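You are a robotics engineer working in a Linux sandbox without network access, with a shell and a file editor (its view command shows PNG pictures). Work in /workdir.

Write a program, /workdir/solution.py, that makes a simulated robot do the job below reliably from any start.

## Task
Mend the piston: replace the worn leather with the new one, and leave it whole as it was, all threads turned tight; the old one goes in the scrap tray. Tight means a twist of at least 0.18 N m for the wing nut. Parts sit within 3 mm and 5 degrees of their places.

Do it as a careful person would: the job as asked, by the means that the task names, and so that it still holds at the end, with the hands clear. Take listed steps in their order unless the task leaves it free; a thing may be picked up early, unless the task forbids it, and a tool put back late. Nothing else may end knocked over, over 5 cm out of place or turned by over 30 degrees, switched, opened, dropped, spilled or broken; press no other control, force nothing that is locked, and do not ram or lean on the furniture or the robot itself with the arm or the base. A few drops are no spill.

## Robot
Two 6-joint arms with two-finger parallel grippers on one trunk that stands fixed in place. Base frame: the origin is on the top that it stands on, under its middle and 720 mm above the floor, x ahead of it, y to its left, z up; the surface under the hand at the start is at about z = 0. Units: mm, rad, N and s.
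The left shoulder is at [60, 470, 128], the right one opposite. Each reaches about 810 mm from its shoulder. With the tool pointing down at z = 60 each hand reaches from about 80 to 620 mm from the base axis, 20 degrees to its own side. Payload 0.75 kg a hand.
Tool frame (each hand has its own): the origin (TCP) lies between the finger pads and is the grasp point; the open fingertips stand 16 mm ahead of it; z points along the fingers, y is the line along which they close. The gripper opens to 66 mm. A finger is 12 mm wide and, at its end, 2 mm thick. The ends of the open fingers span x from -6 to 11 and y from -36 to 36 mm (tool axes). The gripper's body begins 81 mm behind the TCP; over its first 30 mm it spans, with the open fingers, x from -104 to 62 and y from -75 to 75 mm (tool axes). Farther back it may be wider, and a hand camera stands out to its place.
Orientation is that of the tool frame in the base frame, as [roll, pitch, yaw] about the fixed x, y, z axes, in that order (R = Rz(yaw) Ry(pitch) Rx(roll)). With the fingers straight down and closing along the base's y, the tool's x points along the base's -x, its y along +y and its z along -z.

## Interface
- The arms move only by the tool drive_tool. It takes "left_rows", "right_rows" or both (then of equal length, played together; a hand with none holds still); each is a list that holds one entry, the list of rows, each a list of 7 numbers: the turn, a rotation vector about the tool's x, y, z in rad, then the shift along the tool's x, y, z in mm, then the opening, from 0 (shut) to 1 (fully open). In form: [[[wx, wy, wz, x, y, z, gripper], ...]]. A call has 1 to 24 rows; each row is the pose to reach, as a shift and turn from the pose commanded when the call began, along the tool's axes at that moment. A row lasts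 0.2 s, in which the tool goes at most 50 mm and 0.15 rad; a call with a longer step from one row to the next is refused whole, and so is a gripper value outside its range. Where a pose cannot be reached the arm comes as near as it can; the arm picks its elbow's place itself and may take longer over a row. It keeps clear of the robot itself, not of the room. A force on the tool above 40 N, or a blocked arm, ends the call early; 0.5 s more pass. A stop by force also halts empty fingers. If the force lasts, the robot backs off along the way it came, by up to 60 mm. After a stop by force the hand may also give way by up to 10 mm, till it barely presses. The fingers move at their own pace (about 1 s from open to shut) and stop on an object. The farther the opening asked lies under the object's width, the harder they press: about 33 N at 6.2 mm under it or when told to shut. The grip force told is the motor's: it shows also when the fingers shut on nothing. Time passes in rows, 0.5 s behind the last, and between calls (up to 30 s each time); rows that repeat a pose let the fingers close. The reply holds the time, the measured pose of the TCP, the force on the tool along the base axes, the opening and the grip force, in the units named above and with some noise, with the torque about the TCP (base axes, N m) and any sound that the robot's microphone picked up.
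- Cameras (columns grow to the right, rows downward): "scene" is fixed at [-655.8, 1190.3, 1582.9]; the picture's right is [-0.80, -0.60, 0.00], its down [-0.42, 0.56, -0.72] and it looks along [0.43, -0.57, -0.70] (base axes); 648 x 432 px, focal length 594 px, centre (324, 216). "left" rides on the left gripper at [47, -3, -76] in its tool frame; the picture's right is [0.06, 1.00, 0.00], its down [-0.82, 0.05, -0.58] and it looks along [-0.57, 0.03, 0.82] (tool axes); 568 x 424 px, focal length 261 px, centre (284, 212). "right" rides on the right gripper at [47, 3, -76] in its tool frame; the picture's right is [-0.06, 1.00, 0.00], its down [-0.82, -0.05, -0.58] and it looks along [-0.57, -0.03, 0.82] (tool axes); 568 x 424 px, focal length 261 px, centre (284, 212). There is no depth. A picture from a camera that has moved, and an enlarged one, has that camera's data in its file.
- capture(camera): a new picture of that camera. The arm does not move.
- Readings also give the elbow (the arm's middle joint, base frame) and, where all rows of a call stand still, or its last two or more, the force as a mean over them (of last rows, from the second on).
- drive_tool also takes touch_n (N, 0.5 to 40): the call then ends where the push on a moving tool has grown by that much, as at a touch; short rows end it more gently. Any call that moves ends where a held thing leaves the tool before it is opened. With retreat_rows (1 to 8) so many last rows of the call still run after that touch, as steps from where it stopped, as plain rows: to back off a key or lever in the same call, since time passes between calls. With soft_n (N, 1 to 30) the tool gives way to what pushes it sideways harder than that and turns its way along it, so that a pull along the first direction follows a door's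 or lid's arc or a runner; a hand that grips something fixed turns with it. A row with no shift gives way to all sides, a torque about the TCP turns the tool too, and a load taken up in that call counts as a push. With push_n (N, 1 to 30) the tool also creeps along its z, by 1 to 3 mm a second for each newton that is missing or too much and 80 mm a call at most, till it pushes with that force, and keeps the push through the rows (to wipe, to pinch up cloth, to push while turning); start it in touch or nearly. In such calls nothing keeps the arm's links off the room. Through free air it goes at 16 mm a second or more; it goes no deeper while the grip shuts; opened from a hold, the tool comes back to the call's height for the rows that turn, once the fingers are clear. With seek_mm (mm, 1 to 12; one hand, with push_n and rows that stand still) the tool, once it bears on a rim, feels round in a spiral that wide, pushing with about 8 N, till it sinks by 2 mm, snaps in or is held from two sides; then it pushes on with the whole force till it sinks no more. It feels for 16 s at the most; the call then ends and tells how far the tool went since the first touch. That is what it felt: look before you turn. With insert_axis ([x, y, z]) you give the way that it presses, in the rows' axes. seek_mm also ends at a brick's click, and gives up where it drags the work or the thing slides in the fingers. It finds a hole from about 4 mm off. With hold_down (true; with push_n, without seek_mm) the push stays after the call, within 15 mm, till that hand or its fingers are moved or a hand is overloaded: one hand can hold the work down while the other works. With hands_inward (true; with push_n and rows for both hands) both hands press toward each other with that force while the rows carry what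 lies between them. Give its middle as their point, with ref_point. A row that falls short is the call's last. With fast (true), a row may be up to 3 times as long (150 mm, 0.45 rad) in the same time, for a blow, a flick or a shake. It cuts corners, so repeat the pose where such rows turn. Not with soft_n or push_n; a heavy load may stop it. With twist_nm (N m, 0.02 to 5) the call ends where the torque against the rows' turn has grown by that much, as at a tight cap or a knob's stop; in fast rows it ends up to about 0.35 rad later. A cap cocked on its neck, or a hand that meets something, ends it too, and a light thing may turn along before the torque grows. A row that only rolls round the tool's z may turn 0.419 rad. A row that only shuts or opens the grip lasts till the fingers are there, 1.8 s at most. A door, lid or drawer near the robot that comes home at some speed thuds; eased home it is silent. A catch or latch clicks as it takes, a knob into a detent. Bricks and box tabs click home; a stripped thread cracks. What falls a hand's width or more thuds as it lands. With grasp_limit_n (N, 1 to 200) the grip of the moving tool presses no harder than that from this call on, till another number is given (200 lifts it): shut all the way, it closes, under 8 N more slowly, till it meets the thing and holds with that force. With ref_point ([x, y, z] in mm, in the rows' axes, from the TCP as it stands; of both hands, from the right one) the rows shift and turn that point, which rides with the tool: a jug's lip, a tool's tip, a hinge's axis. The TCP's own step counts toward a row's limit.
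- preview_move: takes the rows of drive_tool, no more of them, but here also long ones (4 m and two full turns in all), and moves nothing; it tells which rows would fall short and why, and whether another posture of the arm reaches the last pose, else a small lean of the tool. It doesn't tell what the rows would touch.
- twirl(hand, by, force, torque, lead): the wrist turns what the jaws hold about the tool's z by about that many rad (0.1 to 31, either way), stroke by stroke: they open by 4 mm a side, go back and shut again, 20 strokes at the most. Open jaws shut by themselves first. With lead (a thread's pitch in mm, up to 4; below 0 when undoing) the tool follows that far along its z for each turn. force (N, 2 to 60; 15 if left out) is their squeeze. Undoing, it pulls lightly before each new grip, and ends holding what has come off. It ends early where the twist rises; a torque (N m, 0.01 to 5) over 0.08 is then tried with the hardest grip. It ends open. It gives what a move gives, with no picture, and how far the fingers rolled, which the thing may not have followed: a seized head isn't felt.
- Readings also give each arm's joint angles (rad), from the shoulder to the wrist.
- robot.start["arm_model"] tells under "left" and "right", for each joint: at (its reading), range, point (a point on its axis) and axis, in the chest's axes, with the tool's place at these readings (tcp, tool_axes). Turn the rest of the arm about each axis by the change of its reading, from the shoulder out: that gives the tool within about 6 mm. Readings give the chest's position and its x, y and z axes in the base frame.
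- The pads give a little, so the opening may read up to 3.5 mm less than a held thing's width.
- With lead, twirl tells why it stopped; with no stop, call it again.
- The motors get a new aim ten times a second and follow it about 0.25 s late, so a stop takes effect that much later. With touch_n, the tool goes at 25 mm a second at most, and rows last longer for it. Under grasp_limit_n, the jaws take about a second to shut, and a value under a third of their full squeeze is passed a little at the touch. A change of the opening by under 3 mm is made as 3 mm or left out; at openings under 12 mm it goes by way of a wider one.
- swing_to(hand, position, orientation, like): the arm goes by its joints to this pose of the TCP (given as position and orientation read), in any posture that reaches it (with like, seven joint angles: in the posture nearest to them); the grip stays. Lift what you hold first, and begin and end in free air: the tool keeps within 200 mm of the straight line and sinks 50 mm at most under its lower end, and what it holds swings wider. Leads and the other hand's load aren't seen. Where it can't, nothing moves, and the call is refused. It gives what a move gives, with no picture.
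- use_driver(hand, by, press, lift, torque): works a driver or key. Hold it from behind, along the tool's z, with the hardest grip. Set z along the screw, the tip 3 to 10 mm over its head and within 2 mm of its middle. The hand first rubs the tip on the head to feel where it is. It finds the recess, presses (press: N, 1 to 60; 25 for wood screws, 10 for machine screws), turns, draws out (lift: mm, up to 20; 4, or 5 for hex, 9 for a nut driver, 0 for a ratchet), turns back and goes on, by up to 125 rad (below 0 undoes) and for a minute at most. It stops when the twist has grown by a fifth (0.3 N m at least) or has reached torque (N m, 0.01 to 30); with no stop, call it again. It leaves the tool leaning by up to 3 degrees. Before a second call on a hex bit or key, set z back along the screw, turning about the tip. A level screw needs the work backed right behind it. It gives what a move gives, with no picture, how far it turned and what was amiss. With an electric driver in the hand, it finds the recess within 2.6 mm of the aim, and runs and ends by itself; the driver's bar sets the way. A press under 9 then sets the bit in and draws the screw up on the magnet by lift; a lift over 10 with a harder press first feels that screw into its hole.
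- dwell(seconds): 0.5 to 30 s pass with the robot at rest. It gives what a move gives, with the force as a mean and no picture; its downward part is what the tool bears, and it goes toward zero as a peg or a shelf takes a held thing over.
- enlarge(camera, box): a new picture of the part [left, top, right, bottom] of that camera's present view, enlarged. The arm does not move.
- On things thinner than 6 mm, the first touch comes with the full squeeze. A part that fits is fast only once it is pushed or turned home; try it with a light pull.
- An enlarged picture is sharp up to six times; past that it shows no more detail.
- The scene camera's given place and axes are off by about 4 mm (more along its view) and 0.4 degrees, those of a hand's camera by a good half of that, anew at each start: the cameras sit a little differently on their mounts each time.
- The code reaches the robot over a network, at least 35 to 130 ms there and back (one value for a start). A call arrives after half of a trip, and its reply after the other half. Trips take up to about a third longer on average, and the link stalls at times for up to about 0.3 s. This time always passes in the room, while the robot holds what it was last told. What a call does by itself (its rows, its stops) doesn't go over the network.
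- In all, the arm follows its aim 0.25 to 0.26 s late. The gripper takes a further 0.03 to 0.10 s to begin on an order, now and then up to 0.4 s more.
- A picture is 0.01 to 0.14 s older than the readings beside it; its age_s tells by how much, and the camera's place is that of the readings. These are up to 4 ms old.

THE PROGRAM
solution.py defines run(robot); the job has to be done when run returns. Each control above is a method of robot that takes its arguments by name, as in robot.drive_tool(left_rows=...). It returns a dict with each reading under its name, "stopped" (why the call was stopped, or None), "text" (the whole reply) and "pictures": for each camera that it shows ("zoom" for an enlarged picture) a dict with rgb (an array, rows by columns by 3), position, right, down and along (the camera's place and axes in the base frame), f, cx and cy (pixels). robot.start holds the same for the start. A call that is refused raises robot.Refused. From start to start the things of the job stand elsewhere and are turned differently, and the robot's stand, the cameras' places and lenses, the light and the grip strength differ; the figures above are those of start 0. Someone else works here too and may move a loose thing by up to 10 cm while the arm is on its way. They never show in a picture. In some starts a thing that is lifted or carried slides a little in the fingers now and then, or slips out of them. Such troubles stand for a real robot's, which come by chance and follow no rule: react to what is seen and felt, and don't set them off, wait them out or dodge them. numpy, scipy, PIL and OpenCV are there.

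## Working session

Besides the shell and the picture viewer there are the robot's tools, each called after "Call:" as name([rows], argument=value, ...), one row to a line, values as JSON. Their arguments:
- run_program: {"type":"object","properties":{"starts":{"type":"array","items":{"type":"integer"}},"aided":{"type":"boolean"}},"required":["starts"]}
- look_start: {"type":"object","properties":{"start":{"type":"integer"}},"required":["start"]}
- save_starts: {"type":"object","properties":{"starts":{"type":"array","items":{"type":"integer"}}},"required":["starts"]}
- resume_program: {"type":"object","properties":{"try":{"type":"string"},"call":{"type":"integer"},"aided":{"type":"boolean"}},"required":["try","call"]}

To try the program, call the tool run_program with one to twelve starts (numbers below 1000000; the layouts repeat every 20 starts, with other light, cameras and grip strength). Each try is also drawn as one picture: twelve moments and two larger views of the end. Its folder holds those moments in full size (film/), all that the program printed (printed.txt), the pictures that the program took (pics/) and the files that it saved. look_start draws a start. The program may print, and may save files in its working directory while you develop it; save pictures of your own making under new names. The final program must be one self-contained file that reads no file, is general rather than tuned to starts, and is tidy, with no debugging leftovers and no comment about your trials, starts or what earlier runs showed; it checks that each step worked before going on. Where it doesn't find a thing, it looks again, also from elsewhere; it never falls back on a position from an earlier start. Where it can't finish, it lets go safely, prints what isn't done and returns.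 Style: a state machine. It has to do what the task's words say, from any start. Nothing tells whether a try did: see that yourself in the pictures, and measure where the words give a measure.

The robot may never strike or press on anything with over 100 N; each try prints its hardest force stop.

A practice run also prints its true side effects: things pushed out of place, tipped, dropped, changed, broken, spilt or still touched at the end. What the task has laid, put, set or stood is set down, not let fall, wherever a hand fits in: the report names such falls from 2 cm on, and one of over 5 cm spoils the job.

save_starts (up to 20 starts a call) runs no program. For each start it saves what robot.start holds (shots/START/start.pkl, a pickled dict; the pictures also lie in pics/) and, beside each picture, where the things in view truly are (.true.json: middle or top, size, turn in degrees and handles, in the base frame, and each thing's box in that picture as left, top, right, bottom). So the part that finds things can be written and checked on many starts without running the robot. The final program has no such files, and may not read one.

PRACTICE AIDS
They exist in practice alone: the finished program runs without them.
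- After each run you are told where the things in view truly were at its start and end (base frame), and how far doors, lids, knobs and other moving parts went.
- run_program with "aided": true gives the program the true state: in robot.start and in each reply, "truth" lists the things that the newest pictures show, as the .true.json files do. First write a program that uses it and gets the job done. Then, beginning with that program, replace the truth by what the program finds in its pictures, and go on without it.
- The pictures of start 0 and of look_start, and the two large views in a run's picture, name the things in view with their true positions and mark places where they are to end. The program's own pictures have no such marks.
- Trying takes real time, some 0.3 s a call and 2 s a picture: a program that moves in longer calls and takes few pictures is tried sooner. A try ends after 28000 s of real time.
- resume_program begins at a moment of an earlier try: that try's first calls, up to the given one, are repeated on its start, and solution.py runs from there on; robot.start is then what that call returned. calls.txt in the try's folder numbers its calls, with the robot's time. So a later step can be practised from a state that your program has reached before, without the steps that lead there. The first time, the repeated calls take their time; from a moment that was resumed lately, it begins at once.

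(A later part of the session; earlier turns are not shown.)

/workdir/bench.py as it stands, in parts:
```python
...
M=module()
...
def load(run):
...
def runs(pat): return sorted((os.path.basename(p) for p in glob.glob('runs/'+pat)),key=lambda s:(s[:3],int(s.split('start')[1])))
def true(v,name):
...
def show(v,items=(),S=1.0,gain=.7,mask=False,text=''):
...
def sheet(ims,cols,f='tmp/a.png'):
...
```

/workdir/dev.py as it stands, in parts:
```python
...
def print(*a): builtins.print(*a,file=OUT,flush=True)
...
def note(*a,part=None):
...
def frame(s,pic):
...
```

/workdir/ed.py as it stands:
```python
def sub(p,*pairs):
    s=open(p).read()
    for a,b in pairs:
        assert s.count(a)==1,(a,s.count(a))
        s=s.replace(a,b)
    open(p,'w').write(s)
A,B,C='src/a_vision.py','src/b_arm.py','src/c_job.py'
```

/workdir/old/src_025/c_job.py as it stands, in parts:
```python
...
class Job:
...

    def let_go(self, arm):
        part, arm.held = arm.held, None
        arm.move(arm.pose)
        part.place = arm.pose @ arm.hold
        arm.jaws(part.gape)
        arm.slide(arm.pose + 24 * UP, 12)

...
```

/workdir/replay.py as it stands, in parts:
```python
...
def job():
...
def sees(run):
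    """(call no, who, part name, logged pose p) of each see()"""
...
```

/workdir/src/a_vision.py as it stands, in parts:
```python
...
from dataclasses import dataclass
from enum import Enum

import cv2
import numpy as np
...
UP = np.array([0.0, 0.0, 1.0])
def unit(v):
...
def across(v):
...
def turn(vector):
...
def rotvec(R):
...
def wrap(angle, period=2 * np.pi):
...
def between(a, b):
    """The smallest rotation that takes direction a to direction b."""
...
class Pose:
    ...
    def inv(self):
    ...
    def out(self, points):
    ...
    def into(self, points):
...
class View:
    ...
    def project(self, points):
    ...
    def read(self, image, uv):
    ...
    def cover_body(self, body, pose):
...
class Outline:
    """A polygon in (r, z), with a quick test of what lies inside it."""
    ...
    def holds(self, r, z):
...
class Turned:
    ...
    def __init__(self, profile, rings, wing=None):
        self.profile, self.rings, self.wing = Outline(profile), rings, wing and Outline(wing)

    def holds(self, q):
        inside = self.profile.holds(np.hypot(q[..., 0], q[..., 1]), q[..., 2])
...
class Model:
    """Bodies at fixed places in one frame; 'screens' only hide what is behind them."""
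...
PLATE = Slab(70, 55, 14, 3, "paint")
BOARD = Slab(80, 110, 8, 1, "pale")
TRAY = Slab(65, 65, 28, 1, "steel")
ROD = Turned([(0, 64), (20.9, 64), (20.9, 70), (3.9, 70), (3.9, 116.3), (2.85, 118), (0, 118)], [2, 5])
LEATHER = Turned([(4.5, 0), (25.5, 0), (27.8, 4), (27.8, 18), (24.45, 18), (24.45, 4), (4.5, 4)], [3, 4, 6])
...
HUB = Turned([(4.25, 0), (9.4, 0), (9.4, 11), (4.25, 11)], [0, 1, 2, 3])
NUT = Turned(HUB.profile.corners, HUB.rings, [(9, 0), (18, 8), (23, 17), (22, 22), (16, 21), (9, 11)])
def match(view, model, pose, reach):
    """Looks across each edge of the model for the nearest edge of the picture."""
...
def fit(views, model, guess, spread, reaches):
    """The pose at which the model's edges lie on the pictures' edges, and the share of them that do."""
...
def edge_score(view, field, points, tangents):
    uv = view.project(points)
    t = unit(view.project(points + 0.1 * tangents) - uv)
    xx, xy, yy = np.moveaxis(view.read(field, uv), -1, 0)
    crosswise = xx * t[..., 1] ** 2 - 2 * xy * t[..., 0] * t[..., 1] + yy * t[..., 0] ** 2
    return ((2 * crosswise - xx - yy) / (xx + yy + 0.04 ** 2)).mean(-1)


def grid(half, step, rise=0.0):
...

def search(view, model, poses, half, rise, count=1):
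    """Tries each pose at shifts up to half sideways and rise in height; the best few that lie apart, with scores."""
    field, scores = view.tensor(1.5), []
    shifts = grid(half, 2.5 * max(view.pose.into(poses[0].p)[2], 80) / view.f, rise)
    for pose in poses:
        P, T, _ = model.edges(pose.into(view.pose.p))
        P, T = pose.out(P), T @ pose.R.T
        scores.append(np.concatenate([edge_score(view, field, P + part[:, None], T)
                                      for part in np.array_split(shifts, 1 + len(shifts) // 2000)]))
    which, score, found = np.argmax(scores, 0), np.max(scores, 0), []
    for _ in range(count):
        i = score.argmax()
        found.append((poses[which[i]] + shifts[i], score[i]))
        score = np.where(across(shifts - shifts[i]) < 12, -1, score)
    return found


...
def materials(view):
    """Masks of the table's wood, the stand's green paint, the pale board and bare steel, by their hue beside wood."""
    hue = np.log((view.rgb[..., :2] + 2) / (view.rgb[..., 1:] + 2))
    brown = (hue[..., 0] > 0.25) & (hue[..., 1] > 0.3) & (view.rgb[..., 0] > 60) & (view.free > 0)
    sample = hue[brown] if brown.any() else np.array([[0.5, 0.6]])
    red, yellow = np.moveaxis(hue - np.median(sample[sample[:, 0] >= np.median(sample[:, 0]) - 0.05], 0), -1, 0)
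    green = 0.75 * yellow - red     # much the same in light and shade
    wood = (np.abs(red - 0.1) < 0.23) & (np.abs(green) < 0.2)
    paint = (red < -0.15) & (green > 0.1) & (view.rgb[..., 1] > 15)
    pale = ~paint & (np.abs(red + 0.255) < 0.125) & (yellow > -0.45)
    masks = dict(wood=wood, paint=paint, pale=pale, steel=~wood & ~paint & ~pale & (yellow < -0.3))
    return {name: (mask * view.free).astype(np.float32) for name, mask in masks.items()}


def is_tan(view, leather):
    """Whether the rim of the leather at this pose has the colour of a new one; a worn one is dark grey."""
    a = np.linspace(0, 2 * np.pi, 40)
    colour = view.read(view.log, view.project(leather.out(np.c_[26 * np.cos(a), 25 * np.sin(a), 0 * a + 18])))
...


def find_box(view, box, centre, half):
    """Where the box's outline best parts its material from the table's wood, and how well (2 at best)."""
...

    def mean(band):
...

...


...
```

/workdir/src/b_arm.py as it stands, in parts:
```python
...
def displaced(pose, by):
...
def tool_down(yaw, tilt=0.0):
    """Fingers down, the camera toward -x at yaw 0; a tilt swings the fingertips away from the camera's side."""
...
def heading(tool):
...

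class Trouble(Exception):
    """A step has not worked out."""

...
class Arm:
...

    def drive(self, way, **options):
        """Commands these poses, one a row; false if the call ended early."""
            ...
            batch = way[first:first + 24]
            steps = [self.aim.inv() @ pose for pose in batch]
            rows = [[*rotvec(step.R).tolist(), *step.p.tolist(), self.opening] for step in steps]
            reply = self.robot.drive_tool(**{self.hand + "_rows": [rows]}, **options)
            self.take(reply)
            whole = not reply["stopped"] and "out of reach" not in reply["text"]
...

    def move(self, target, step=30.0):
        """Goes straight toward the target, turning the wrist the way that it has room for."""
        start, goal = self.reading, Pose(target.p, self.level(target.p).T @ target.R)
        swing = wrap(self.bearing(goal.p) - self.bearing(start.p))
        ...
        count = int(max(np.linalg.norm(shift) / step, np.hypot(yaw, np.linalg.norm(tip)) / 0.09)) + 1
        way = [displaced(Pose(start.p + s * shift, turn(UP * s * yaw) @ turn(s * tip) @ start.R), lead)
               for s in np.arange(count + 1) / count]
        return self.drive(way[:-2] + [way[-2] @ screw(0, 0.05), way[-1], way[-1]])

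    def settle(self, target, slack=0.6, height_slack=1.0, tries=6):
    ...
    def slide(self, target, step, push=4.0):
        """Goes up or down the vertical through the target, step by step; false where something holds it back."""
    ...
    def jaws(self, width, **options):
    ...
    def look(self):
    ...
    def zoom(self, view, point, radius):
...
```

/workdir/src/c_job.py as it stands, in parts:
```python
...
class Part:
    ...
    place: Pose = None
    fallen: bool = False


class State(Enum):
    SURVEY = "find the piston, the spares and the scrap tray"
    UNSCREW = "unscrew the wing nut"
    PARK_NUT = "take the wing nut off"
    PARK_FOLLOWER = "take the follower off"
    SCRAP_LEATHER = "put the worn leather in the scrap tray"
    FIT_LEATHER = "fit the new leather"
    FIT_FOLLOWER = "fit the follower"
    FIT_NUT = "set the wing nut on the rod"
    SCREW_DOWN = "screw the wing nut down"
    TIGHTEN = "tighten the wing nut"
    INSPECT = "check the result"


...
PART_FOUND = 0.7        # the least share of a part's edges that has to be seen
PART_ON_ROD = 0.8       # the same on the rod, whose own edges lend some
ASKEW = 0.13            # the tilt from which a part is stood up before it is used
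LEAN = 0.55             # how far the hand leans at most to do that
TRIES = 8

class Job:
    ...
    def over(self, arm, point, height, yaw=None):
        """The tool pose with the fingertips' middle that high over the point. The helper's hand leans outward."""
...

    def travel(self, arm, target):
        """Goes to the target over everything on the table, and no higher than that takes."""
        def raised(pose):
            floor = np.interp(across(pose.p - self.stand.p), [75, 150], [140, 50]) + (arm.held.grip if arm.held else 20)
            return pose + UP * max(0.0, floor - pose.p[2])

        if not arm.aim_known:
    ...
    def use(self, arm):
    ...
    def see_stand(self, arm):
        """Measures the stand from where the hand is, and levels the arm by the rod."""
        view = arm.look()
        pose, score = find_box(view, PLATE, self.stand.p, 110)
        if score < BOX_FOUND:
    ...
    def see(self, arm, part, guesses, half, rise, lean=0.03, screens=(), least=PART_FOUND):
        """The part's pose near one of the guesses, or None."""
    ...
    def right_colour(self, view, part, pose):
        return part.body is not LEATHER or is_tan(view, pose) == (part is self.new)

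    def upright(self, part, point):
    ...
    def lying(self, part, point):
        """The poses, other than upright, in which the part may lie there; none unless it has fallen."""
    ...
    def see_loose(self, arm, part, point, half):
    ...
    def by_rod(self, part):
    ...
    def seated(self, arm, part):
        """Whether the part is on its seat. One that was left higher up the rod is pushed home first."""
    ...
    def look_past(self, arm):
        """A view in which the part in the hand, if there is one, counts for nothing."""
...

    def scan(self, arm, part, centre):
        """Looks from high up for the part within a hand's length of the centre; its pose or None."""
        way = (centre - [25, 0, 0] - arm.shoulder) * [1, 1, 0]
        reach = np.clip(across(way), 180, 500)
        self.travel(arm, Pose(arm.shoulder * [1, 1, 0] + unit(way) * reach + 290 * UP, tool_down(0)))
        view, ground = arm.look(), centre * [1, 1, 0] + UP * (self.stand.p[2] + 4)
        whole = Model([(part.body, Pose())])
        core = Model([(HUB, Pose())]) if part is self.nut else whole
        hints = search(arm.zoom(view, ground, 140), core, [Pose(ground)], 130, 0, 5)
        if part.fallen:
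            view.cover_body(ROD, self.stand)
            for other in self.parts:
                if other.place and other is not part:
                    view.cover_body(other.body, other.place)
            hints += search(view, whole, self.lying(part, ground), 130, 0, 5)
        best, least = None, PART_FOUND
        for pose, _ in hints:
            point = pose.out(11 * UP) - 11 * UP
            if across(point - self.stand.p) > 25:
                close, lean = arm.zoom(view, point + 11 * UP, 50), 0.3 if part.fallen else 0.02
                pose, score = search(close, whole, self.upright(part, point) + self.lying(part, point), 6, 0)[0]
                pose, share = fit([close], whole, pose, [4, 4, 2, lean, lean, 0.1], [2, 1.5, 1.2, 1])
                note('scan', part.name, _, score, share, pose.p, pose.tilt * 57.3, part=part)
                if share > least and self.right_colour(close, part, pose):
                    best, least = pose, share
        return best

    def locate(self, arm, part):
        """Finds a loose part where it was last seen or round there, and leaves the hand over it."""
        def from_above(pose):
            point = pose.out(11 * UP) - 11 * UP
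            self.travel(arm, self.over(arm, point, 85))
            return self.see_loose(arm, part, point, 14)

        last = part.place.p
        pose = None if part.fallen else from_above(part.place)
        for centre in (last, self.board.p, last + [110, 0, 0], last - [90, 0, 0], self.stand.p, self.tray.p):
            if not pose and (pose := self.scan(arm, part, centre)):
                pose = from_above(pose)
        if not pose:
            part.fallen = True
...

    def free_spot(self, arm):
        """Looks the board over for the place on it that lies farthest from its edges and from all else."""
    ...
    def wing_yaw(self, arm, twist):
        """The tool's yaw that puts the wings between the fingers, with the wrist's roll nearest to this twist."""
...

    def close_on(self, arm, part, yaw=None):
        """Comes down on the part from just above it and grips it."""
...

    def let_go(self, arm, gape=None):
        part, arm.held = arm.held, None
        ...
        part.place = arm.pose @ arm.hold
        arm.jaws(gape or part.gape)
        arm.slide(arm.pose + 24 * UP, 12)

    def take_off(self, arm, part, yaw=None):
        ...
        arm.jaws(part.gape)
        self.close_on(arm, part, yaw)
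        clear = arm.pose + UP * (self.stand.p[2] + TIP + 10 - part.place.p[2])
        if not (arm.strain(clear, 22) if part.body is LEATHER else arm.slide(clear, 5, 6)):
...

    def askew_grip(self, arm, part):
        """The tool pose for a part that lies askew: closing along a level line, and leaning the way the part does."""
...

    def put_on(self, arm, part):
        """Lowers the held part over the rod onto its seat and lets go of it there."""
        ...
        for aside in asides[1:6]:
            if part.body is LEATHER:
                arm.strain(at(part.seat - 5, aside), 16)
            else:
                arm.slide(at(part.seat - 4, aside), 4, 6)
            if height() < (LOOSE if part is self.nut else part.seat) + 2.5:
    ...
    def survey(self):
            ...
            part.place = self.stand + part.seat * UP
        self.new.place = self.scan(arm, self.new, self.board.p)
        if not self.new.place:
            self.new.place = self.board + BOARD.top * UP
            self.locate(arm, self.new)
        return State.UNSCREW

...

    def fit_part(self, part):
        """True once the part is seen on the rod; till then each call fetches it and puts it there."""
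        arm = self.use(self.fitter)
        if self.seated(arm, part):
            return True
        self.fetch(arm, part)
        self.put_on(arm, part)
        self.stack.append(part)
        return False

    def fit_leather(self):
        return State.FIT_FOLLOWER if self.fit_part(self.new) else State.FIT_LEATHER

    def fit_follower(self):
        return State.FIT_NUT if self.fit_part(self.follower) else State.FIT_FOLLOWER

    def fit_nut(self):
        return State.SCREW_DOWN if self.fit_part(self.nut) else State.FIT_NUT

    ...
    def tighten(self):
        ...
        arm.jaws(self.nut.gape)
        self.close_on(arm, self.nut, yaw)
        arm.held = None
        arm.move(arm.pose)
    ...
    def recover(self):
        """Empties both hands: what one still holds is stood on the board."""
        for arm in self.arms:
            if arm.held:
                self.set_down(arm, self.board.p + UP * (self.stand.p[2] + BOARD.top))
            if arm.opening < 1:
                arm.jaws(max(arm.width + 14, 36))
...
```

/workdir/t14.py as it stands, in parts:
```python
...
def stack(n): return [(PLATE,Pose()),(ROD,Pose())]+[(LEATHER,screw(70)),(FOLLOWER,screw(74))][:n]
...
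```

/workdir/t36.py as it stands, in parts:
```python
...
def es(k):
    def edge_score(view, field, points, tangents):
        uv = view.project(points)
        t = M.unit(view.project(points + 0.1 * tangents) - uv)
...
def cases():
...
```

View /workdir/start0/pics/000_right.png

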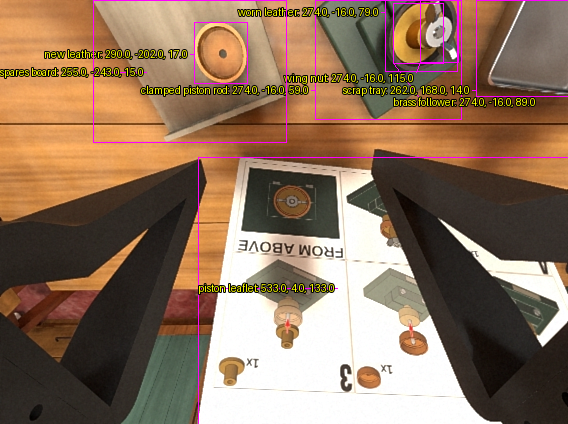

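```bash
cd /workdir && python - <<'E'
import json
for s in range(20):
    T={t['name']:t for t in json.load(open(f'shots/{s}/pics/000_scene.true.json'))['things']}
    f=lambda n:(*map(int,T[n]['centre'][:2]),int(T[n]['yaw'])) if n in T else None
    print(s,'stand',f('clamped piston rod'),'board',f('spares board'),'tray',f('scrap tray'),'leaf',f('piston leaflet'),'new',f('new leather')[:2])
E
cat replay.py
```

```text
0 stand (274, -16, -143) board (255, -243, -70) tray (262, 168, -96) leaf (533, 4, -96) new (290, -202)
1 stand (225, -10, -100) board (289, -213, -101) tray (254, 171, -108) leaf (533, -6, -88) new (275, -207)
2 stand (247, -23, -99) board (253, -215, -86) tray (198, 179, -92) leaf (490, -58, -91) new (294, -185)
3 stand (188, -29, -61) board (301, -228, -84) tray (245, 169, -75) leaf (557, -22, -93) new (298, -184)
4 stand (190, -49, -89) board (288, -223, -89) tray (284, 132, -68) leaf (512, -32, -90) new (268, -197)
5 stand (262, -27, -57) board (228, -219, -94) tray (169, 159, -92) leaf (469, -51, -90) new (219, -181)
6 stand (201, -42, -95) board (220, -217, -92) tray (158, 134, -111) leaf (445, -73, -90) new (191, -194)
7 stand (200, -18, -97) board (274, -200, -87) tray (242, 155, -91) leaf (530, -3, -82) new (320, -190)
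8 stand (189, -19, -112) board (216, -204, -91) tray (192, 156, -90) leaf (449, -55, -91) new (250, -179)
9 stand (170, -26, -110) board (214, -225, -82) tray (158, 181, -106) leaf (472, -2, -88) new (183, -203)
10 stand (219, -37, -69) board (320, -228, -90) tray (261, 138, -96) leaf (555, -28, -88) new (344, -199)
11 stand (280, -13, -92) board (204, -209, -92) tray (156, 157, -99) leaf (460, -20, -88) new (190, -187)
12 stand (242, -36, -113) board (218, -225, -90) tray (196, 160, -86) leaf (468, -51, -88) new (227, -190)
13 stand (274, -43, -73) board (197, -224, -89) tray (204, 131, -99) leaf (466, -24, -89) new (166, -199)
14 stand (203, -38, -110) board (184, -227, -88) tray (195, 127, -89) leaf (425, -5, -89) new (184, -182)
15 stand (191, -27, -92) board (105, -208, -88) tray (125, 140, -96) leaf (371, -47, -91) new (124, -180)
16 stand (218, -48, -97) board (291, -225, -92) tray (240, 196, -94) leaf (536, 1, -88) new (306, -217)
17 stand (246, -20, -69) board (170, -221, -100) tray (149, 180, -73) leaf (456, -33, -89) new (219, -195)
18 stand (188, -34, -72) board (284, -219, -93) tray (262, 158, -127) leaf (554, 3, -86) new (270, -186)
19 stand (279, -37, -90) board (179, -224, -99) tray (162, 184, -75) leaf (454, -18, -91) new (184, -184)
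from bench import *
import re
NOTES=[]
M.note=lambda *a,part=None: NOTES.append(a)
class Fake:
    def __init__(s,V,n,held=None): s.V,s.n,s.held=V,n,held; s.v=V[n]; s.pose=s.v.tool; s.width=s.v.info['width']; s.lean=np.ones(3)
    def look(s): return s.v
    def zoom(s,*a): return s.V[s.n+1]
def job():
    J=M.Job.__new__(M.Job); A=M.Arm; M.Arm=lambda *a:None
    class R: Refused=Exception
    J.__init__(R); M.Arm=A; return J
def sees(run):
    """(call no, who, part name, logged pose p) of each see()"""
    V=load(run); I=lambda n: dict.__getitem__(V,n)
    ns=[n for n in V if I(n)['who'].startswith('look<see<')]
    L=[l for l in open(f'runs/{run}/dev.txt') if l.startswith('see ')]
    return V,[(n,I(n)['who'].split('<')[2],re.match(r'see ([a-z ]+) ',l).group(1),l) for n,l in zip(ns,L)]
def part(J,name): return {p.name:p for p in (J.nut,J.follower,J.worn,J.new)}[name]
def tru(v,name): return v.info['truth'][{'follower':'brass follower'}.get(name,name)]
```

```bash
cd /workdir && cp -r src old/src_026 && cat > e1.py <<'E'
from ed import *
sub(A,
("from enum import Enum\n","from enum import Enum\nfrom itertools import chain\n"),
('''def edge_score(view, field, points, tangents):
''','''def edge_score(view, field, points, tangents, balance=0.0):
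    """How well the picture's edges run along the model's; with balance, edges of one direction alone count for little."""
'''),
('''    return ((2 * crosswise - xx - yy) / (xx + yy + 0.04 ** 2)).mean(-1)
''','''    score = (2 * crosswise - xx - yy) / (xx + yy + 0.04 ** 2)
    mean = score.mean(-1, keepdims=True)
    return mean[..., 0] - balance * np.abs(((score - mean) * (t @ [1, 1j]) ** 2).mean(-1))
'''),
("def search(view, model, poses, half, rise, count=1):","def search(view, model, poses, half, rise, count=1, balance=0.0):"),
("edge_score(view, field, P + part[:, None], T)","edge_score(view, field, P + part[:, None], T, balance)"),
('''    """Masks of the table's wood, the stand's green paint, the pale board and bare steel, by their hue beside wood."""''',
 '''    """Masks of the table's wood, the stand's green paint, the pale board, steel and brass, by their hue beside wood."""'''),
('''    masks = dict(wood=wood, paint=paint, pale=pale, steel=~wood & ~paint & ~pale & (yellow < -0.3))
''','''    steel = ~wood & ~paint & ~pale & (yellow < -0.3)
    masks = dict(wood=wood, paint=paint, pale=pale, steel=steel, brass=(red > -0.15) & (green > 0.12))
'''),
)
sub(B,
('''class Trouble(Exception):''','''def hand_points(gape):
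    """Points on the fingers and under the gripper's body, in the tool's frame."""
    sections = (((-4, 9), (0, 4), 16), ((-10, 13), (2, 13), -8), ((-19, 20), (5, 26), -30), ((-32, 28), (7, 41), -58))
    fingers = [(x, side * (gape / 2 + y), z) for xs, ys, z in sections for x in xs for y in ys for side in (-1, 1)]
    return np.array(fingers + [(x, y, -81) for x in np.linspace(-104, 62, 9) for y in np.linspace(-75, 75, 8)])


class Trouble(Exception):'''),
('''    def drive(self, way, **options):''','''    def rows(self, way):
        steps = [self.aim.inv() @ pose for pose in way]
        return {self.hand + "_rows": [[[*rotvec(step.R).tolist(), *step.p.tolist(), self.opening] for step in steps]]}

    def drive(self, way, **options):'''),
('''            steps = [self.aim.inv() @ pose for pose in batch]
            rows = [[*rotvec(step.R).tolist(), *step.p.tolist(), self.opening] for step in steps]
            reply = self.robot.drive_tool(**{self.hand + "_rows": [rows]}, **options)
''','''            reply = self.robot.drive_tool(**self.rows(batch), **options)
'''),
('''    def move(self, target, step=30.0):
        """Goes straight toward the target, turning the wrist the way that it has room for."""
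''','''    def path(self, target, step):
        """The poses to command on the straight way to the target; the wrist turns the way that it has room for."""
'''),
('''        way = [displaced(Pose(start.p + s * shift, turn(UP * s * yaw) @ turn(s * tip) @ start.R), lead)
               for s in np.arange(count + 1) / count]
''','''        return [displaced(Pose(start.p + s * shift, turn(UP * s * yaw) @ turn(s * tip) @ start.R), lead)
                for s in np.arange(count + 1) / count]

    def reaches(self, target):
        return "fall short" not in self.robot.preview_move(**self.rows(self.path(target, 30)[::-4][::-1]))["text"]

    def move(self, target, step=30.0):
        way = self.path(target, step)
'''),
)
import re
s=open(C).read()
def cut(a,b,new):
    global s
    i=s.index(a); j=s.index(b,i); s=s[:i]+new+s[j:]
cut("    def scan(self","    def free_spot(",'''    def scan(self, arm, part, centre):
        """Looks from high up for the part within a hand's length of the centre; the likeliest poses, best first."""
        way = (centre - [25, 0, 0] - arm.shoulder) * [1, 1, 0]
        reach = np.clip(across(way), 180, 500)
        self.travel(arm, Pose(arm.shoulder * [1, 1, 0] + unit(way) * reach + 290 * UP, tool_down(0)))
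        view, ground = arm.look(), centre * [1, 1, 0] + UP * (self.stand.p[2] + 4)
        whole = Model([(part.body, Pose())])
        core = Model([(HUB, Pose())]) if part is self.nut else whole
        hints = search(arm.zoom(view, ground, 140), core, [Pose(ground)], 130, 0, 5)
        if part.fallen:
            view.cover_body(ROD, self.stand)
            for other in self.parts:
                if other.place and other is not part:
                    view.cover_body(other.body, other.place)
            hints += search(view, whole, self.lying(part, ground), 130, 0, 7, balance=1.5)
        found = []
        for pose, _ in hints:
            point = footing(pose)
            if across(point - self.stand.p) > 25 and point[0] < self.board.p[0] + LEAFLET + 15:
                close, lean = arm.zoom(view, point + 11 * UP, 50), 0.3 if part.fallen else 0.02
                pose, _ = search(close, whole, self.upright(part, point) + self.lying(part, point), 6, 0)[0]
                pose, share = fit([close], whole, pose, [4, 4, 2, lean, lean, 0.1], [2, 1.5, 1.2, 1])
                note('scan', part.name, share, self.right_colour(close, part, pose), pose.p, pose.tilt * 57.3, part=part)
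                if share > PART_FOUND and self.right_colour(close, part, pose):
                    found.append((share, pose))
        return [pose for _, pose in sorted(found, key=lambda item: -item[0])[:3]]

    def locate(self, arm, part):
        """Finds a loose part where it was last seen or round there, and leaves the hand over it."""
        last = part.place.p
        centres = last, self.board.p, last + [110, 0, 0], last - [90, 0, 0], self.stand.p, self.tray.p
        scans = (pose for centre in centres for pose in self.scan(arm, part, centre))
        for hint in chain([] if part.fallen else [part.place], scans):
            self.travel(arm, self.cleared(self.over(arm, footing(hint), 85)))
            if pose := self.see_loose(arm, part, footing(hint), 14):
                part.place = pose
                return
        part.fallen = True
        raise Trouble(f"the {part.name} is not found")

''')
cut("    def close_on(","    def let_go(",'''    def close_on(self, arm, part, target):
        """Comes down on the part from just above it and grips it."""
        if not arm.slide(target, 4 if part.fallen else 9):
            short = max(arm.pose.p[2] - target.p[2], 0)
            if short > (10 if part.fallen else 2.5):
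                raise Trouble(f"the fingers met something over the {part.name}")
            target = target + UP * short * part.fallen
        arm.settle(target, 0.9, 1.2, 4)
        arm.jaws(0, grasp_limit_n=part.squeeze)
        for _ in range(3):
            if arm.width > part.width + 2.5:
                arm.drive([arm.aim] * 3)
        if not part.width - 5 < arm.width < (60 if part.askew else part.width + 5):
            raise Trouble(f"the fingers missed the {part.name}")
        if part is not self.nut and not part.askew:
            part.place = Pose(part.place.p, turn(UP * heading(arm.pose)))
        arm.held, arm.hold = part, arm.pose.inv() @ part.place

''')
cut("    def askew_grip(","    def put_on(",'''    def choose_grip(self, arm, part):
        """The tool pose for a loose part: closing along a level line, and as near to the part's axis as room allows."""
        place = part.place
        usual = self.over(arm, place.p, part.grip, self.wing_yaw(arm, -0.9 * arm.side) if part is self.nut else None)
        closing, axis, height, depth = usual.R[:, 1], -usual.axis, part.grip, 0
        if part.askew:
            closing, axis, height, depth = np.cross(UP, place.axis), place.axis, part.grip - 11, 8
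        if part.askew and part is self.nut:
            by_wings = abs(place.R[2, 1]) > 0.7
            closing, height, depth = place.R[:, 0 if by_wings else 1], 17.5 if by_wings else 6, 6
        point = place.out(height * UP) if part.askew else place.p + height * UP
        step = np.pi if part is self.nut or across(place.axis) > 0.35 else np.pi / 6
        poses = [Pose(point, tool_down(yaw, lean)) @ Pose([-2.5, 0, -depth])
                 for yaw in np.arctan2(-closing[0], closing[1]) + np.arange(0, 6.2, step) for lean in LEANS]
        return self.choose(arm, part, poses, lambda tool: np.linalg.norm(tool.axis + axis)
                           + abs(tool.R[:, 1] @ place.axis) * part.askew + 0.1 * abs(wrap(heading(tool) - heading(usual))))

    def pick(self, arm, part, grip):
        """Measures a loose part once more from close by, and lifts it with this grip."""
        if not part.askew:
            part.place = Pose(part.place.p, turn(UP * part.place.yaw))
        arm.jaws(part.opening)
        self.travel(arm, grip + 32 * UP)
        if pose := self.see(arm, part, [part.place], 7, 3, lean=0.2 if part.askew else 0.03):
            grip, part.place = grip + (footing(pose) - footing(part.place)), pose
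        elif not part.fallen:
            raise Trouble(f"the {part.name} has moved")
        self.close_on(arm, part, grip)
        part.fallen = part.askew
        arm.slide(arm.pose + 16 * UP, 8)

    def fetch(self, arm, part):
        self.locate(arm, part)
        self.pick(arm, part, self.choose_grip(arm, part))

    def carrying(self, arm, point, yaw=0.0):
        """The tool pose that holds the part upright, or as nearly as the hand can, with its underside at the point."""
        usual = turn(UP * yaw) @ self.over(arm, point, 0).R
        R = between(usual @ arm.hold.axis, UP) @ usual
        lean = rotvec(between(UP, -R[:, 2]))
        excess = max(0.0, np.linalg.norm(lean) - LEANS[-1])
        R = turn(-unit(lean) * excess) @ R if excess < 1.2 else usual
        return Pose(point - R @ arm.hold.p, R)

    def set_down(self, arm, point):
        """Lowers the held part onto the point till it bears there, and lets go."""
        part, usual = arm.held, self.carrying(arm, point)
        point = point + UP * max(0.0, 22 * across((usual @ arm.hold).axis) - 20 * min((usual @ arm.hold).axis[2], 0) - 1)
        poses = [self.carrying(arm, point, yaw) for yaw in np.arange(0, 6.2, np.pi / 6)]
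        tool = self.choose(arm, part, poses, lambda pose: 0.1 * abs(wrap(heading(pose) - heading(usual))))
        self.travel(arm, tool + 16 * UP)
        arm.slide(tool + -(24 if part.fallen else 14) * UP, 3)
        self.let_go(arm)

''')
cut("    def fit_part(","    def fit_leather(",'''    def fit_part(self, part):
        """True once the part is seen on the rod; till then each call brings it a step nearer to that."""
        arm = self.use(self.fitter)
        if self.seated(arm, part):
            return True
        self.locate(arm, part)
        grip = self.choose_grip(arm, part)
        if part.askew or across(grip.axis) > 0.05:
            spot = self.free_spot(arm)
            self.pick(arm, part, grip)
            self.set_down(arm, spot)
        else:
            self.pick(arm, part, grip)
            self.put_on(arm, part)
            self.stack.append(part)
        return False

''')
open(C,'w').write(s)
sub(C,
('''    fallen: bool = False

''','''    fallen: bool = False

    @property
    def askew(self):
        return self.place.tilt > (0.5 if self.body is NUT else 0.13)

    @property
    def opening(self):
        return 66 if self.askew else self.gape


def footing(pose):
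    """Where a part at this pose would have its underside if it were turned upright about its middle."""
    return pose.out(11 * UP) - 11 * UP

'''),
('''ASKEW = 0.13            # the tilt from which a part is stood up before it is used
LEAN = 0.55             # how far the hand leans at most to do that
''','''LEAFLET = 135           # how far beyond the board's middle the leaflet's easel may begin
LEANS = -0.55, -0.42, -0.3, -0.15, 0.0, 0.15, 0.3, 0.42, 0.55
'''),
('''    def travel(self, arm, target):''','''    def room(self, tool, gape=66, but=None):
        """How far the hand at this pose stays over the things on the table."""
        points = tool.out(hand_points(gape)) - UP * self.stand.p[2]
        stand, tray, board = (np.abs(box.into(points)[:, :2]) for box in (self.stand, self.tray, self.board))
        tops = [PLATE.top * (stand < [73, 58]).all(1), 40 * (stand < 39).all(1),
                90 * (across(stand) < 32), 128 * (across(stand) < 26),
                TRAY.top * (np.abs(tray.max(1) - 63) < 6),
                np.where(board[:, 1] > 100, 30, BOARD.top) * (board < [83, 113]).all(1),
                1.3 * (points[:, 0] - self.board.p[0] - LEAFLET)]
        for part in self.parts:
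            if part.place and part is not but and not self.by_rod(part):
                radius, height = part.body.bounds
                tops.append((part.place.p[2] + height) * (across(points - footing(part.place)) < radius + 3))
        return np.min(points[:, 2] - np.max(tops, 0))

    def cleared(self, tool):
        return tool + UP * max(0.0, 12 - self.room(tool))

    def choose(self, arm, part, poses, cost):
        """Of these tool poses at the part, the one of least cost that has room and is in reach."""
        cramp = [max(-3 - self.room(tool, part.opening, part), 0) for tool in poses]
        for i in np.argsort([cost(tool) + 0.08 * mm for tool, mm in zip(poses, cramp)]):
            if cramp[i] < 7 and arm.reaches(poses[i]):
                note('choose', part.name, 'cost', cost(poses[i]), 'cramp', cramp[i], 'yaw', heading(poses[i]), 'lean', np.pi - poses[i].tilt)
                return poses[i]
        raise Trouble(f"there is no room for the hand at the {part.name}")

    def travel(self, arm, target):'''),
("            return pose + UP * max(0.0, floor - pose.p[2])\n","            return self.cleared(pose + UP * max(0.0, floor - pose.p[2]))\n"),
('''        return part.body is not LEATHER or is_tan(view, pose) == (part is self.new)
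''','''        if part.body is LEATHER:
            return is_tan(view, pose) == (part is self.new)
        return not part.fallen or is_brass(view, part.body, pose) == (part is self.follower)
'''),
("            view = arm.look()\n            board, score","            view = self.look_past(arm)\n            board, score"),
("    def let_go(self, arm, gape=None):","    def let_go(self, arm):"),
("        arm.jaws(gape or part.gape)\n","        arm.jaws(66 if part.fallen else part.gape)\n"),
("        self.close_on(arm, part, yaw)\n        clear","        self.close_on(arm, part, self.over(arm, part.place.p, part.grip, yaw))\n        clear"),
("        self.close_on(arm, self.nut, yaw)\n","        self.close_on(arm, self.nut, self.over(arm, self.nut.place.p, self.nut.grip, yaw))\n"),
('''        self.new.place = self.scan(arm, self.new, self.board.p)
        if not self.new.place:
            self.new.place = self.board + BOARD.top * UP
            self.locate(arm, self.new)
''','''        found = self.scan(arm, self.new, self.board.p)
        self.new.place = found[0] if found else self.board + BOARD.top * UP
        if not found:
            self.locate(arm, self.new)
'''),
('''        """Empties both hands: what one still holds is stood on the board."""
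        for arm in self.arms:
            if arm.held:
                self.set_down(arm, self.board.p + UP * (self.stand.p[2] + BOARD.top))
''','''        """Empties both hands: the worn leather is laid in the tray, any other part on the board."""
        for arm in self.arms:
            if arm.held:
                self.set_down(arm, self.tray.p + 4 * UP if arm.held is self.worn else self.free_spot(arm))
'''),
)
sub(A,
('''        self.profile, self.rings, self.wing = Outline(profile), rings, wing and Outline(wing)
''','''        self.profile, self.rings, self.wing = Outline(profile), rings, wing and Outline(wing)
        self.bounds = np.max(wing or profile, 0)
'''),
('''def find_box(''','''def is_brass(view, body, pose):
    """Whether the body at this pose has the colour of brass rather than of steel."""
    inside = grid(22, 2, 15) + 15 * UP
    colour = np.median(view.read(view.log, view.project(pose.out(inside[body.holds(inside)]))), 0)
    return colour[1] - colour[2] > BRASS


def find_box('''),
)
E
python e1.py && sed -n 1,30p bench.py && grep -n "def load" -A16 bench.py
```

```text
import pickle,numpy as np,cv2,glob,types,os
np.set_printoptions(precision=2,suppress=True,linewidth=220)
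def module(*files):
    M=types.ModuleType('M'); exec(compile(''.join(open(f).read() for f in files or sorted(glob.glob('src/*.py'))),'src','exec'),M.__dict__); return M
M=module()
class Views(dict):
    def __getitem__(s,n):
        r=dict.__getitem__(s,n); p=dict(r['pic'])
        if p['rgb'].ndim<3: p['rgb']=cv2.imdecode(p['rgb'],1)
        v=M.View(p); v.tool=M.Pose(*r['tool']); v.pose=M.Pose(*r['cam']) if 'cam' in r else v.pose+v.tool.R@-r['off']; v.cover_fingers(v.tool,r['width'])
        v.raw=p['rgb']; v.info=r; return v
def load(run):
    L=pickle.load(open(f'runs/{run}/log.pkl','rb')); V=Views({r['n']:r for t,r in L if t=='pic'}); V.start=L[0][1]; return V
def runs(pat): return sorted((os.path.basename(p) for p in glob.glob('runs/'+pat)),key=lambda s:(s[:3],int(s.split('start')[1])))
def true(v,name):
    t=v.info['truth'][name]; return M.Pose(np.array(t['centre'][:2]+[t['foot_top_z'][0]]),M.turn(M.UP*np.radians(t['yaw'])))
def show(v,items=(),S=1.0,gain=.7,mask=False,text=''):
    im=cv2.resize(np.clip(255*(v.raw/255.)**gain,0,255).astype(np.uint8),None,fx=S,fy=S,interpolation=cv2.INTER_CUBIC)
    if mask: im[cv2.resize(v.free,im.shape[1::-1])<.5,2]=120
    for model,pose in items:
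        P=model.edges(pose.into(v.pose.p))[0]
        for u in v.project(pose.out(P))*S-.5: cv2.circle(im,tuple(np.round(np.clip(u,-9e3,9e3)*16).astype(int)),12,(0,255,255),-1,cv2.LINE_AA,4)
    cv2.putText(im,'%s %s'%(v.info['n'],text),(4,14),0,.45,(255,255,255),1)
    return im
def sheet(ims,cols,f='tmp/a.png'):
    ims=list(ims); h,w=ims[0].shape[:2]; ims=[cv2.resize(i,(w,h)) for i in ims]
    ims+=[ims[0]*0]*(-len(ims)%cols)
    cv2.imwrite(f,np.vstack([np.hstack(ims[i:i+cols]) for i in range(0,len(ims),cols)])[...,::-1])
12:def load(run):
13-    L=pickle.load(open(f'runs/{run}/log.pkl','rb')); V=Views({r['n']:r for t,r in L if t=='pic'}); V.start=L[0][1]; return V
14-def runs(pat): return sorted((os.path.basename(p) for p in glob.glob('runs/'+pat)),key=lambda s:(s[:3],int(s.split('start')[1])))
15-def true(v,name):
16-    t=v.info['truth'][name]; return M.Pose(np.array(t['centre'][:2]+[t['foot_top_z'][0]]),M.turn(M.UP*np.radians(t['yaw'])))
17-def show(v,items=(),S=1.0,gain=.7,mask=False,text=''):
18-    im=cv2.resize(np.clip(255*(v.raw/255.)**gain,0,255).astype(np.uint8),None,fx=S,fy=S,interpolation=cv2.INTER_CUBIC)
19-    if mask: im[cv2.resize(v.free,im.shape[1::-1])<.5,2]=120
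20-    for model,pose in items:
21-        P=model.edges(pose.into(v.pose.p))[0]
22-        for u in v.project(pose.out(P))*S-.5: cv2.circle(im,tuple(np.round(np.clip(u,-9e3,9e3)*16).astype(int)),12,(0,255,255),-1,cv2.LINE_AA,4)
23-    cv2.putText(im,'%s %s'%(v.info['n'],text),(4,14),0,.45,(255,255,255),1)
24-    return im
25-def sheet(ims,cols,f='tmp/a.png'):
26-    ims=list(ims); h,w=ims[0].shape[:2]; ims=[cv2.resize(i,(w,h)) for i in ims]
27-    ims+=[ims[0]*0]*(-len(ims)%cols)
28-    cv2.imwrite(f,np.vstack([np.hstack(ims[i:i+cols]) for i in range(0,len(ims),cols)])[...,::-1])
```

```bash
cd /workdir && cat > t39.py <<'E'
from replay import *
J=job()
from collections import defaultdict
D=defaultdict(list)
for run in runs('025_*')+runs('024_*')+runs('021_*'):
    try: V,S=sees(run)
    except Exception as e: print(run,e); continue
    for n,who,name,l in S:
        if who not in('from_above','see_loose','fetch','in_tray','locate'): continue
        m=re.match(r'see [a-z ]+ (\S+) (\S+) \[([^\]]*)\]',l)
        if float(m.group(2))<.85 or n+1 not in V: continue
        p=np.array(m.group(3).split(),float); v=V[n+1]; body=part(J,name).body
        g=M.grid(28,2,15)+15*M.UP; g=g[body.holds(g)]
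        if name=='wing nut': g=g[M.across(g)<9]
        c=v.read(v.log,v.project(g+p)); r,y=c[:,0]-c[:,1],c[:,1]-c[:,2]
        D[name].append((np.median(r),np.median(y),np.median(.75*y-r),np.median(y-r)))
        a=np.linspace(0,6.28,40); c=v.read(v.log,v.project(p+np.c_[40*np.cos(a),40*np.sin(a),0*a])); r,y=c[:,0]-c[:,1],c[:,1]-c[:,2]
        D['round '+name].append((np.median(r),np.median(y),np.median(.75*y-r),np.median(y-r)))
for k,x in D.items(): x=np.array(x); print(k,len(x),*[np.percentile(c,[0,5,50,95,100]) for c in x.T])
E
python t39.py
```

```text
follower 102 [0.34 0.38 0.49 0.62 0.69] [0.73 0.76 0.86 1.02 1.12] [-0.01  0.1   0.2   0.26  0.26] [0.18 0.32 0.43 0.48 0.51]
round follower 102 [0.11 0.13 0.21 0.27 0.3 ] [0.11 0.13 0.23 0.28 0.32] [-0.12 -0.08 -0.03  0.    0.02] [-0.05 -0.02  0.01  0.06  0.08]
worn leather 64 [0.   0.14 0.19 0.25 0.26] [0.   0.05 0.12 0.18 0.19] [-0.15 -0.14 -0.09 -0.04  0.  ] [-0.12 -0.11 -0.06  0.    0.  ]
round worn leather 64 [0.   0.   0.05 0.14 0.2 ] [0.   0.   0.06 0.15 0.16] [-0.08 -0.08 -0.01  0.    0.01] [-0.08 -0.06  0.    0.02  0.04]
new leather 68 [0.45 0.46 0.51 0.56 0.58] [0.54 0.57 0.63 0.69 0.71] [-0.11 -0.08 -0.04 -0.01  0.02] [0.05 0.07 0.13 0.17 0.19]
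round new leather 68 [0.16 0.17 0.23 0.29 0.3 ] [0.15 0.17 0.25 0.31 0.34] [-0.11 -0.09 -0.05 -0.01  0.  ] [-0.05 -0.04  0.    0.05  0.05]
wing nut 96 [0.09 0.12 0.29 0.44 0.46] [0.04 0.08 0.2  0.38 0.41] [-0.2  -0.19 -0.13 -0.04 -0.02] [-0.16 -0.13 -0.06 -0.01  0.  ]
round wing nut 96 [0.   0.03 0.18 0.23 0.27] [0.11 0.14 0.22 0.28 0.31] [-0.06 -0.04 -0.02  0.    0.02] [-0.01 -0.    0.02  0.07  0.08]
```

```bash
cd /workdir && cat > e2.py <<'E'
from ed import *
s=open(A).read()
i=s.index("def is_tan("); j=s.index("def find_box(")
s=s[:i]+'''def tint(view, body, pose):
    """The body's colour in the picture: the logarithms of red over green and of green over blue."""
    inside = grid(28, 2, 15) + 15 * UP
    colour = view.read(view.log, view.project(pose.out(inside[body.holds(inside)])))
    return np.median(colour[:, :2] - colour[:, 1:], 0)


'''+s[j:]
open(A,'w').write(s)
sub(C,('''        if part.body is LEATHER:
            return is_tan(view, pose) == (part is self.new)
        return not part.fallen or is_brass(view, part.body, pose) == (part is self.follower)
''','''        """Tells the tan leather from the worn grey one, and a fallen part of brass or steel from what lies round it."""
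        red, yellow = tint(view, part.body, pose)
        if part.body is LEATHER:
            return (red + yellow > 0.7) == (part is self.new)
        return not part.fallen or (yellow > max(0.55, red + 0.2) if part is self.follower else yellow < 0.5)
'''))
E
python e2.py; cat > t39.py <<'E'
from replay import *
J=job()
from collections import defaultdict
D=defaultdict(list)
for run in runs('025_*')+runs('024_*')+runs('021_*')+runs('026_*'):
    V,S=sees(run)
    for n,who,name,l in S:
        m=re.match(r'see [a-z ]+ (\S+) (\S+) \[([^\]]*)\] \[([^\]]*)\].*true \[([^\]]*)\]',l)
        if not m or 'leather' not in name or float(m.group(2))<.7 or n+1 not in V: continue
        p=np.array(m.group(3).split(),float); a=np.array(m.group(4).split(),float)/57.3; t=np.array(m.group(5).split(','),float)
        if np.linalg.norm(p+9*M.UP-t)>25: continue
        pose=M.Pose(p,M.between(M.UP,np.r_[a,np.sqrt(max(0,1-a@a))]))
        D[name,who].append(M.tint(V[n+1],M.LEATHER,pose).sum())
for k,x in sorted(D.items()): print(k,len(x),np.percentile(x,[0,5,50,95,100]))
E
python t39.py
cat > t40.py <<'E'
from t36 import *
for run,n,V,name,t in list(cases())[int(sys.argv[1])::2]:
    p=part(J,name); p.fallen=True; v=V[n]; c=v.tool.p*[1,1,0]+[25,0,6]
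    t0=time.time(); F=M.search(v,M.Model([(p.body,M.Pose())]),J.lying(p,c),130,0,7,1.5)
    print(run[4:],n,name[:4],t['tilt'],'%.0fs'%(time.time()-t0),*['%.2f d%.0f t%.0f %s|'%(s,M.across(q.out(11*M.UP)-t['centre']),np.degrees(q.tilt),'C' if J.right_colour(v,p,q) else '') for q,s in F])
E
python t40.py 0 > tmp/o0 & python t40.py 1 > tmp/o1; wait; cat tmp/o0 tmp/o1 | sort
```

```text
('new leather', 'fetch') 40 [1.01 1.04 1.14 1.23 1.26]
('new leather', 'from_above') 34 [1.03 1.04 1.15 1.24 1.25]
('new leather', 'in_hand') 101 [1.   1.01 1.17 1.23 1.33]
('new leather', 'on_rod') 38 [0.96 1.   1.13 1.21 1.26]
('new leather', 'see_loose') 11 [0.8  0.82 0.99 1.13 1.16]
('worn leather', 'fetch') 14 [0.2  0.21 0.24 0.32 0.32]
('worn leather', 'from_above') 1 [0.34 0.34 0.34 0.34 0.34]
('worn leather', 'in_hand') 40 [0.19 0.26 0.33 0.41 0.45]
('worn leather', 'in_tray') 64 [0.   0.21 0.32 0.41 0.43]
('worn leather', 'on_rod') 42 [0.19 0.2  0.32 0.39 0.43]
('worn leather', 'see_loose') 25 [0.21 0.21 0.31 0.34 0.36]
('worn leather', 'stand_up') 3 [0.29 0.3  0.31 0.32 0.32]
start12 508 wing 0 12s 0.57 d83 t90 | 0.53 d73 t90 | 0.51 d68 t90 | 0.49 d2 t23 C| 0.48 d106 t90 | 0.43 d106 t90 | 0.41 d55 t90 |
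start14 512 wing 180 14s 0.67 d171 t90 | 0.59 d167 t90 | 0.42 d121 t90 C| 0.41 d5 t90 | 0.40 d167 t90 C| 0.39 d159 t90 | 0.38 d134 t90 C|
start14 576 wing 180 14s 0.49 d117 t90 C| 0.47 d65 t90 C| 0.44 d2 t17 C| 0.43 d80 t90 C| 0.37 d78 t90 C| 0.37 d86 t90 C| 0.36 d124 t34 C|
start47 550 foll 17 9s 0.69 d9 t17 C| 0.47 d20 t180 C| 0.33 d67 t115 | 0.33 d40 t17 | 0.33 d10 t34 | 0.32 d50 t34 | 0.31 d160 t115 |
start47 559 foll 17 9s 0.72 d6 t17 C| 0.40 d148 t115 | 0.39 d8 t34 C| 0.38 d157 t115 | 0.38 d152 t115 | 0.37 d23 t115 C| 0.36 d151 t115 |
start60 179 wing 0 13s 0.57 d2 t180 C| 0.52 d90 t90 | 0.52 d150 t90 | 0.47 d60 t90 C| 0.46 d22 t90 C| 0.46 d67 t90 C| 0.44 d99 t180 C|
start60 241 wing 0 13s 0.67 d64 t90 | 0.59 d3 t17 C| 0.56 d81 t90 | 0.50 d85 t180 | 0.48 d26 t90 C| 0.47 d21 t90 C| 0.46 d66 t90 |
start60 420 foll 113 9s 0.45 d92 t34 | 0.42 d111 t34 | 0.36 d99 t180 | 0.35 d115 t34 | 0.34 d145 t115 | 0.34 d203 t34 | 0.33 d253 t115 |
start61 523 new  180 9s 0.79 d8 t34 C| 0.76 d141 t34 C| 0.37 d15 t34 C| 0.36 d218 t34 C| 0.36 d42 t34 C| 0.33 d138 t34 | 0.32 d183 t34 C|
start61 539 new  180 10s 0.80 d0 t17 C| 0.70 d112 t17 | 0.52 d124 t34 | 0.48 d152 t34 | 0.41 d136 t34 | 0.41 d138 t34 | 0.38 d13 t34 C|
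start62 231 foll 113 10s 0.69 d65 t180 | 0.46 d71 t115 | 0.46 d78 t115 | 0.46 d24 t34 | 0.41 d6 t115 C| 0.41 d37 t17 | 0.38 d165 t115 |
start62 248 foll 113 9s 0.70 d60 t180 | 0.53 d2 t115 C| 0.47 d72 t115 | 0.47 d26 t34 | 0.45 d45 t34 | 0.43 d115 t34 | 0.37 d121 t115 |
start63 281 worn 32 9s 0.85 d7 t34 C| 0.66 d103 t17 | 0.42 d145 t17 C| 0.36 d9 t34 C| 0.36 d15 t34 C| 0.35 d98 t34 C| 0.33 d19 t34 C|
start63 329 worn 0 8s 0.89 d8 t17 C| 0.43 d49 t34 C| 0.43 d57 t34 C| 0.42 d15 t34 C| 0.41 d21 t34 C| 0.37 d56 t34 C| 0.37 d14 t17 C|
start65 299 worn 40 9s 0.70 d7 t34 C| 0.65 d107 t34 | 0.41 d112 t34 C| 0.36 d7 t34 C| 0.31 d96 t34 | 0.30 d188 t17 | 0.30 d46 t17 C|
start65 352 worn 0 8s 0.91 d12 t17 C| 0.43 d43 t34 C| 0.41 d47 t17 C| 0.39 d19 t34 C| 0.39 d12 t34 C| 0.37 d25 t34 C| 0.33 d63 t17 C|
```

```bash
cd /workdir && python - <<'E'
from ed import *
sub(C,("(red + yellow > 0.7)","(red + yellow > 0.62)"),
("            hints += search(view, whole, self.lying(part, ground), 130, 0, 7, balance=1.5)\n",
"""            others = search(view, whole, self.lying(part, ground), 130, 0, 30, balance=1.5)
            hints += [(pose, score) for pose, score in others if self.right_colour(view, part, pose)][:6]
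"""))
sub(A,('''    """Masks of the table's wood, the stand's green paint, the pale board, steel and brass, by their hue beside wood."""''','''    """Masks of the table's wood, the stand's green paint, the pale board and bare steel, by their hue beside wood."""'''),
('''    steel = ~wood & ~paint & ~pale & (yellow < -0.3)
    masks = dict(wood=wood, paint=paint, pale=pale, steel=steel, brass=(red > -0.15) & (green > 0.12))
''','''    masks = dict(wood=wood, paint=paint, pale=pale, steel=~wood & ~paint & ~pale & (yellow < -0.3))
'''))
E
cat > t40.py <<'E'
from t36 import *
ims=[]
for run,n,V,name,t in [c for c in cases() if c[3]=='follower' and '47' not in c[0]]:
    p=part(J,name); p.fallen=True; v=V[n]; c=v.tool.p*[1,1,0]+[25,0,6]; m=M.Model([(p.body,M.Pose())])
    F=[(q,s) for q,s in M.search(v,m,J.lying(p,c),130,0,30,1.5) if J.right_colour(v,p,q)][:6]
    print(run[4:],n,name[:4],t['tilt'],t['centre'],*['%.2f d%.0f t%.0f|'%(s,M.across(q.out(11*M.UP)-t['centre']),np.degrees(q.tilt)) for q,s in F])
    im=show(v,[(m,q) for q,s in F[:1]],S=2); u=(v.project(np.array(t['centre']))*2).astype(int); im=np.pad(im,((200,200),(200,200),(0,0))); ims.append(im[u[1]:u[1]+400,u[0]:u[0]+400])
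sheet(ims,3)
E
python t40.py
```

```text
start62 231 foll 113 [233.0, -202.0, 23.0] 0.41 d6 t115|
start62 248 foll 113 [233.0, -202.0, 23.0] 0.53 d2 t115| 0.27 d12 t17|
start60 420 foll 113 [266.0, 92.0, 15.0] 0.29 d7 t115| 0.26 d7 t115|
```

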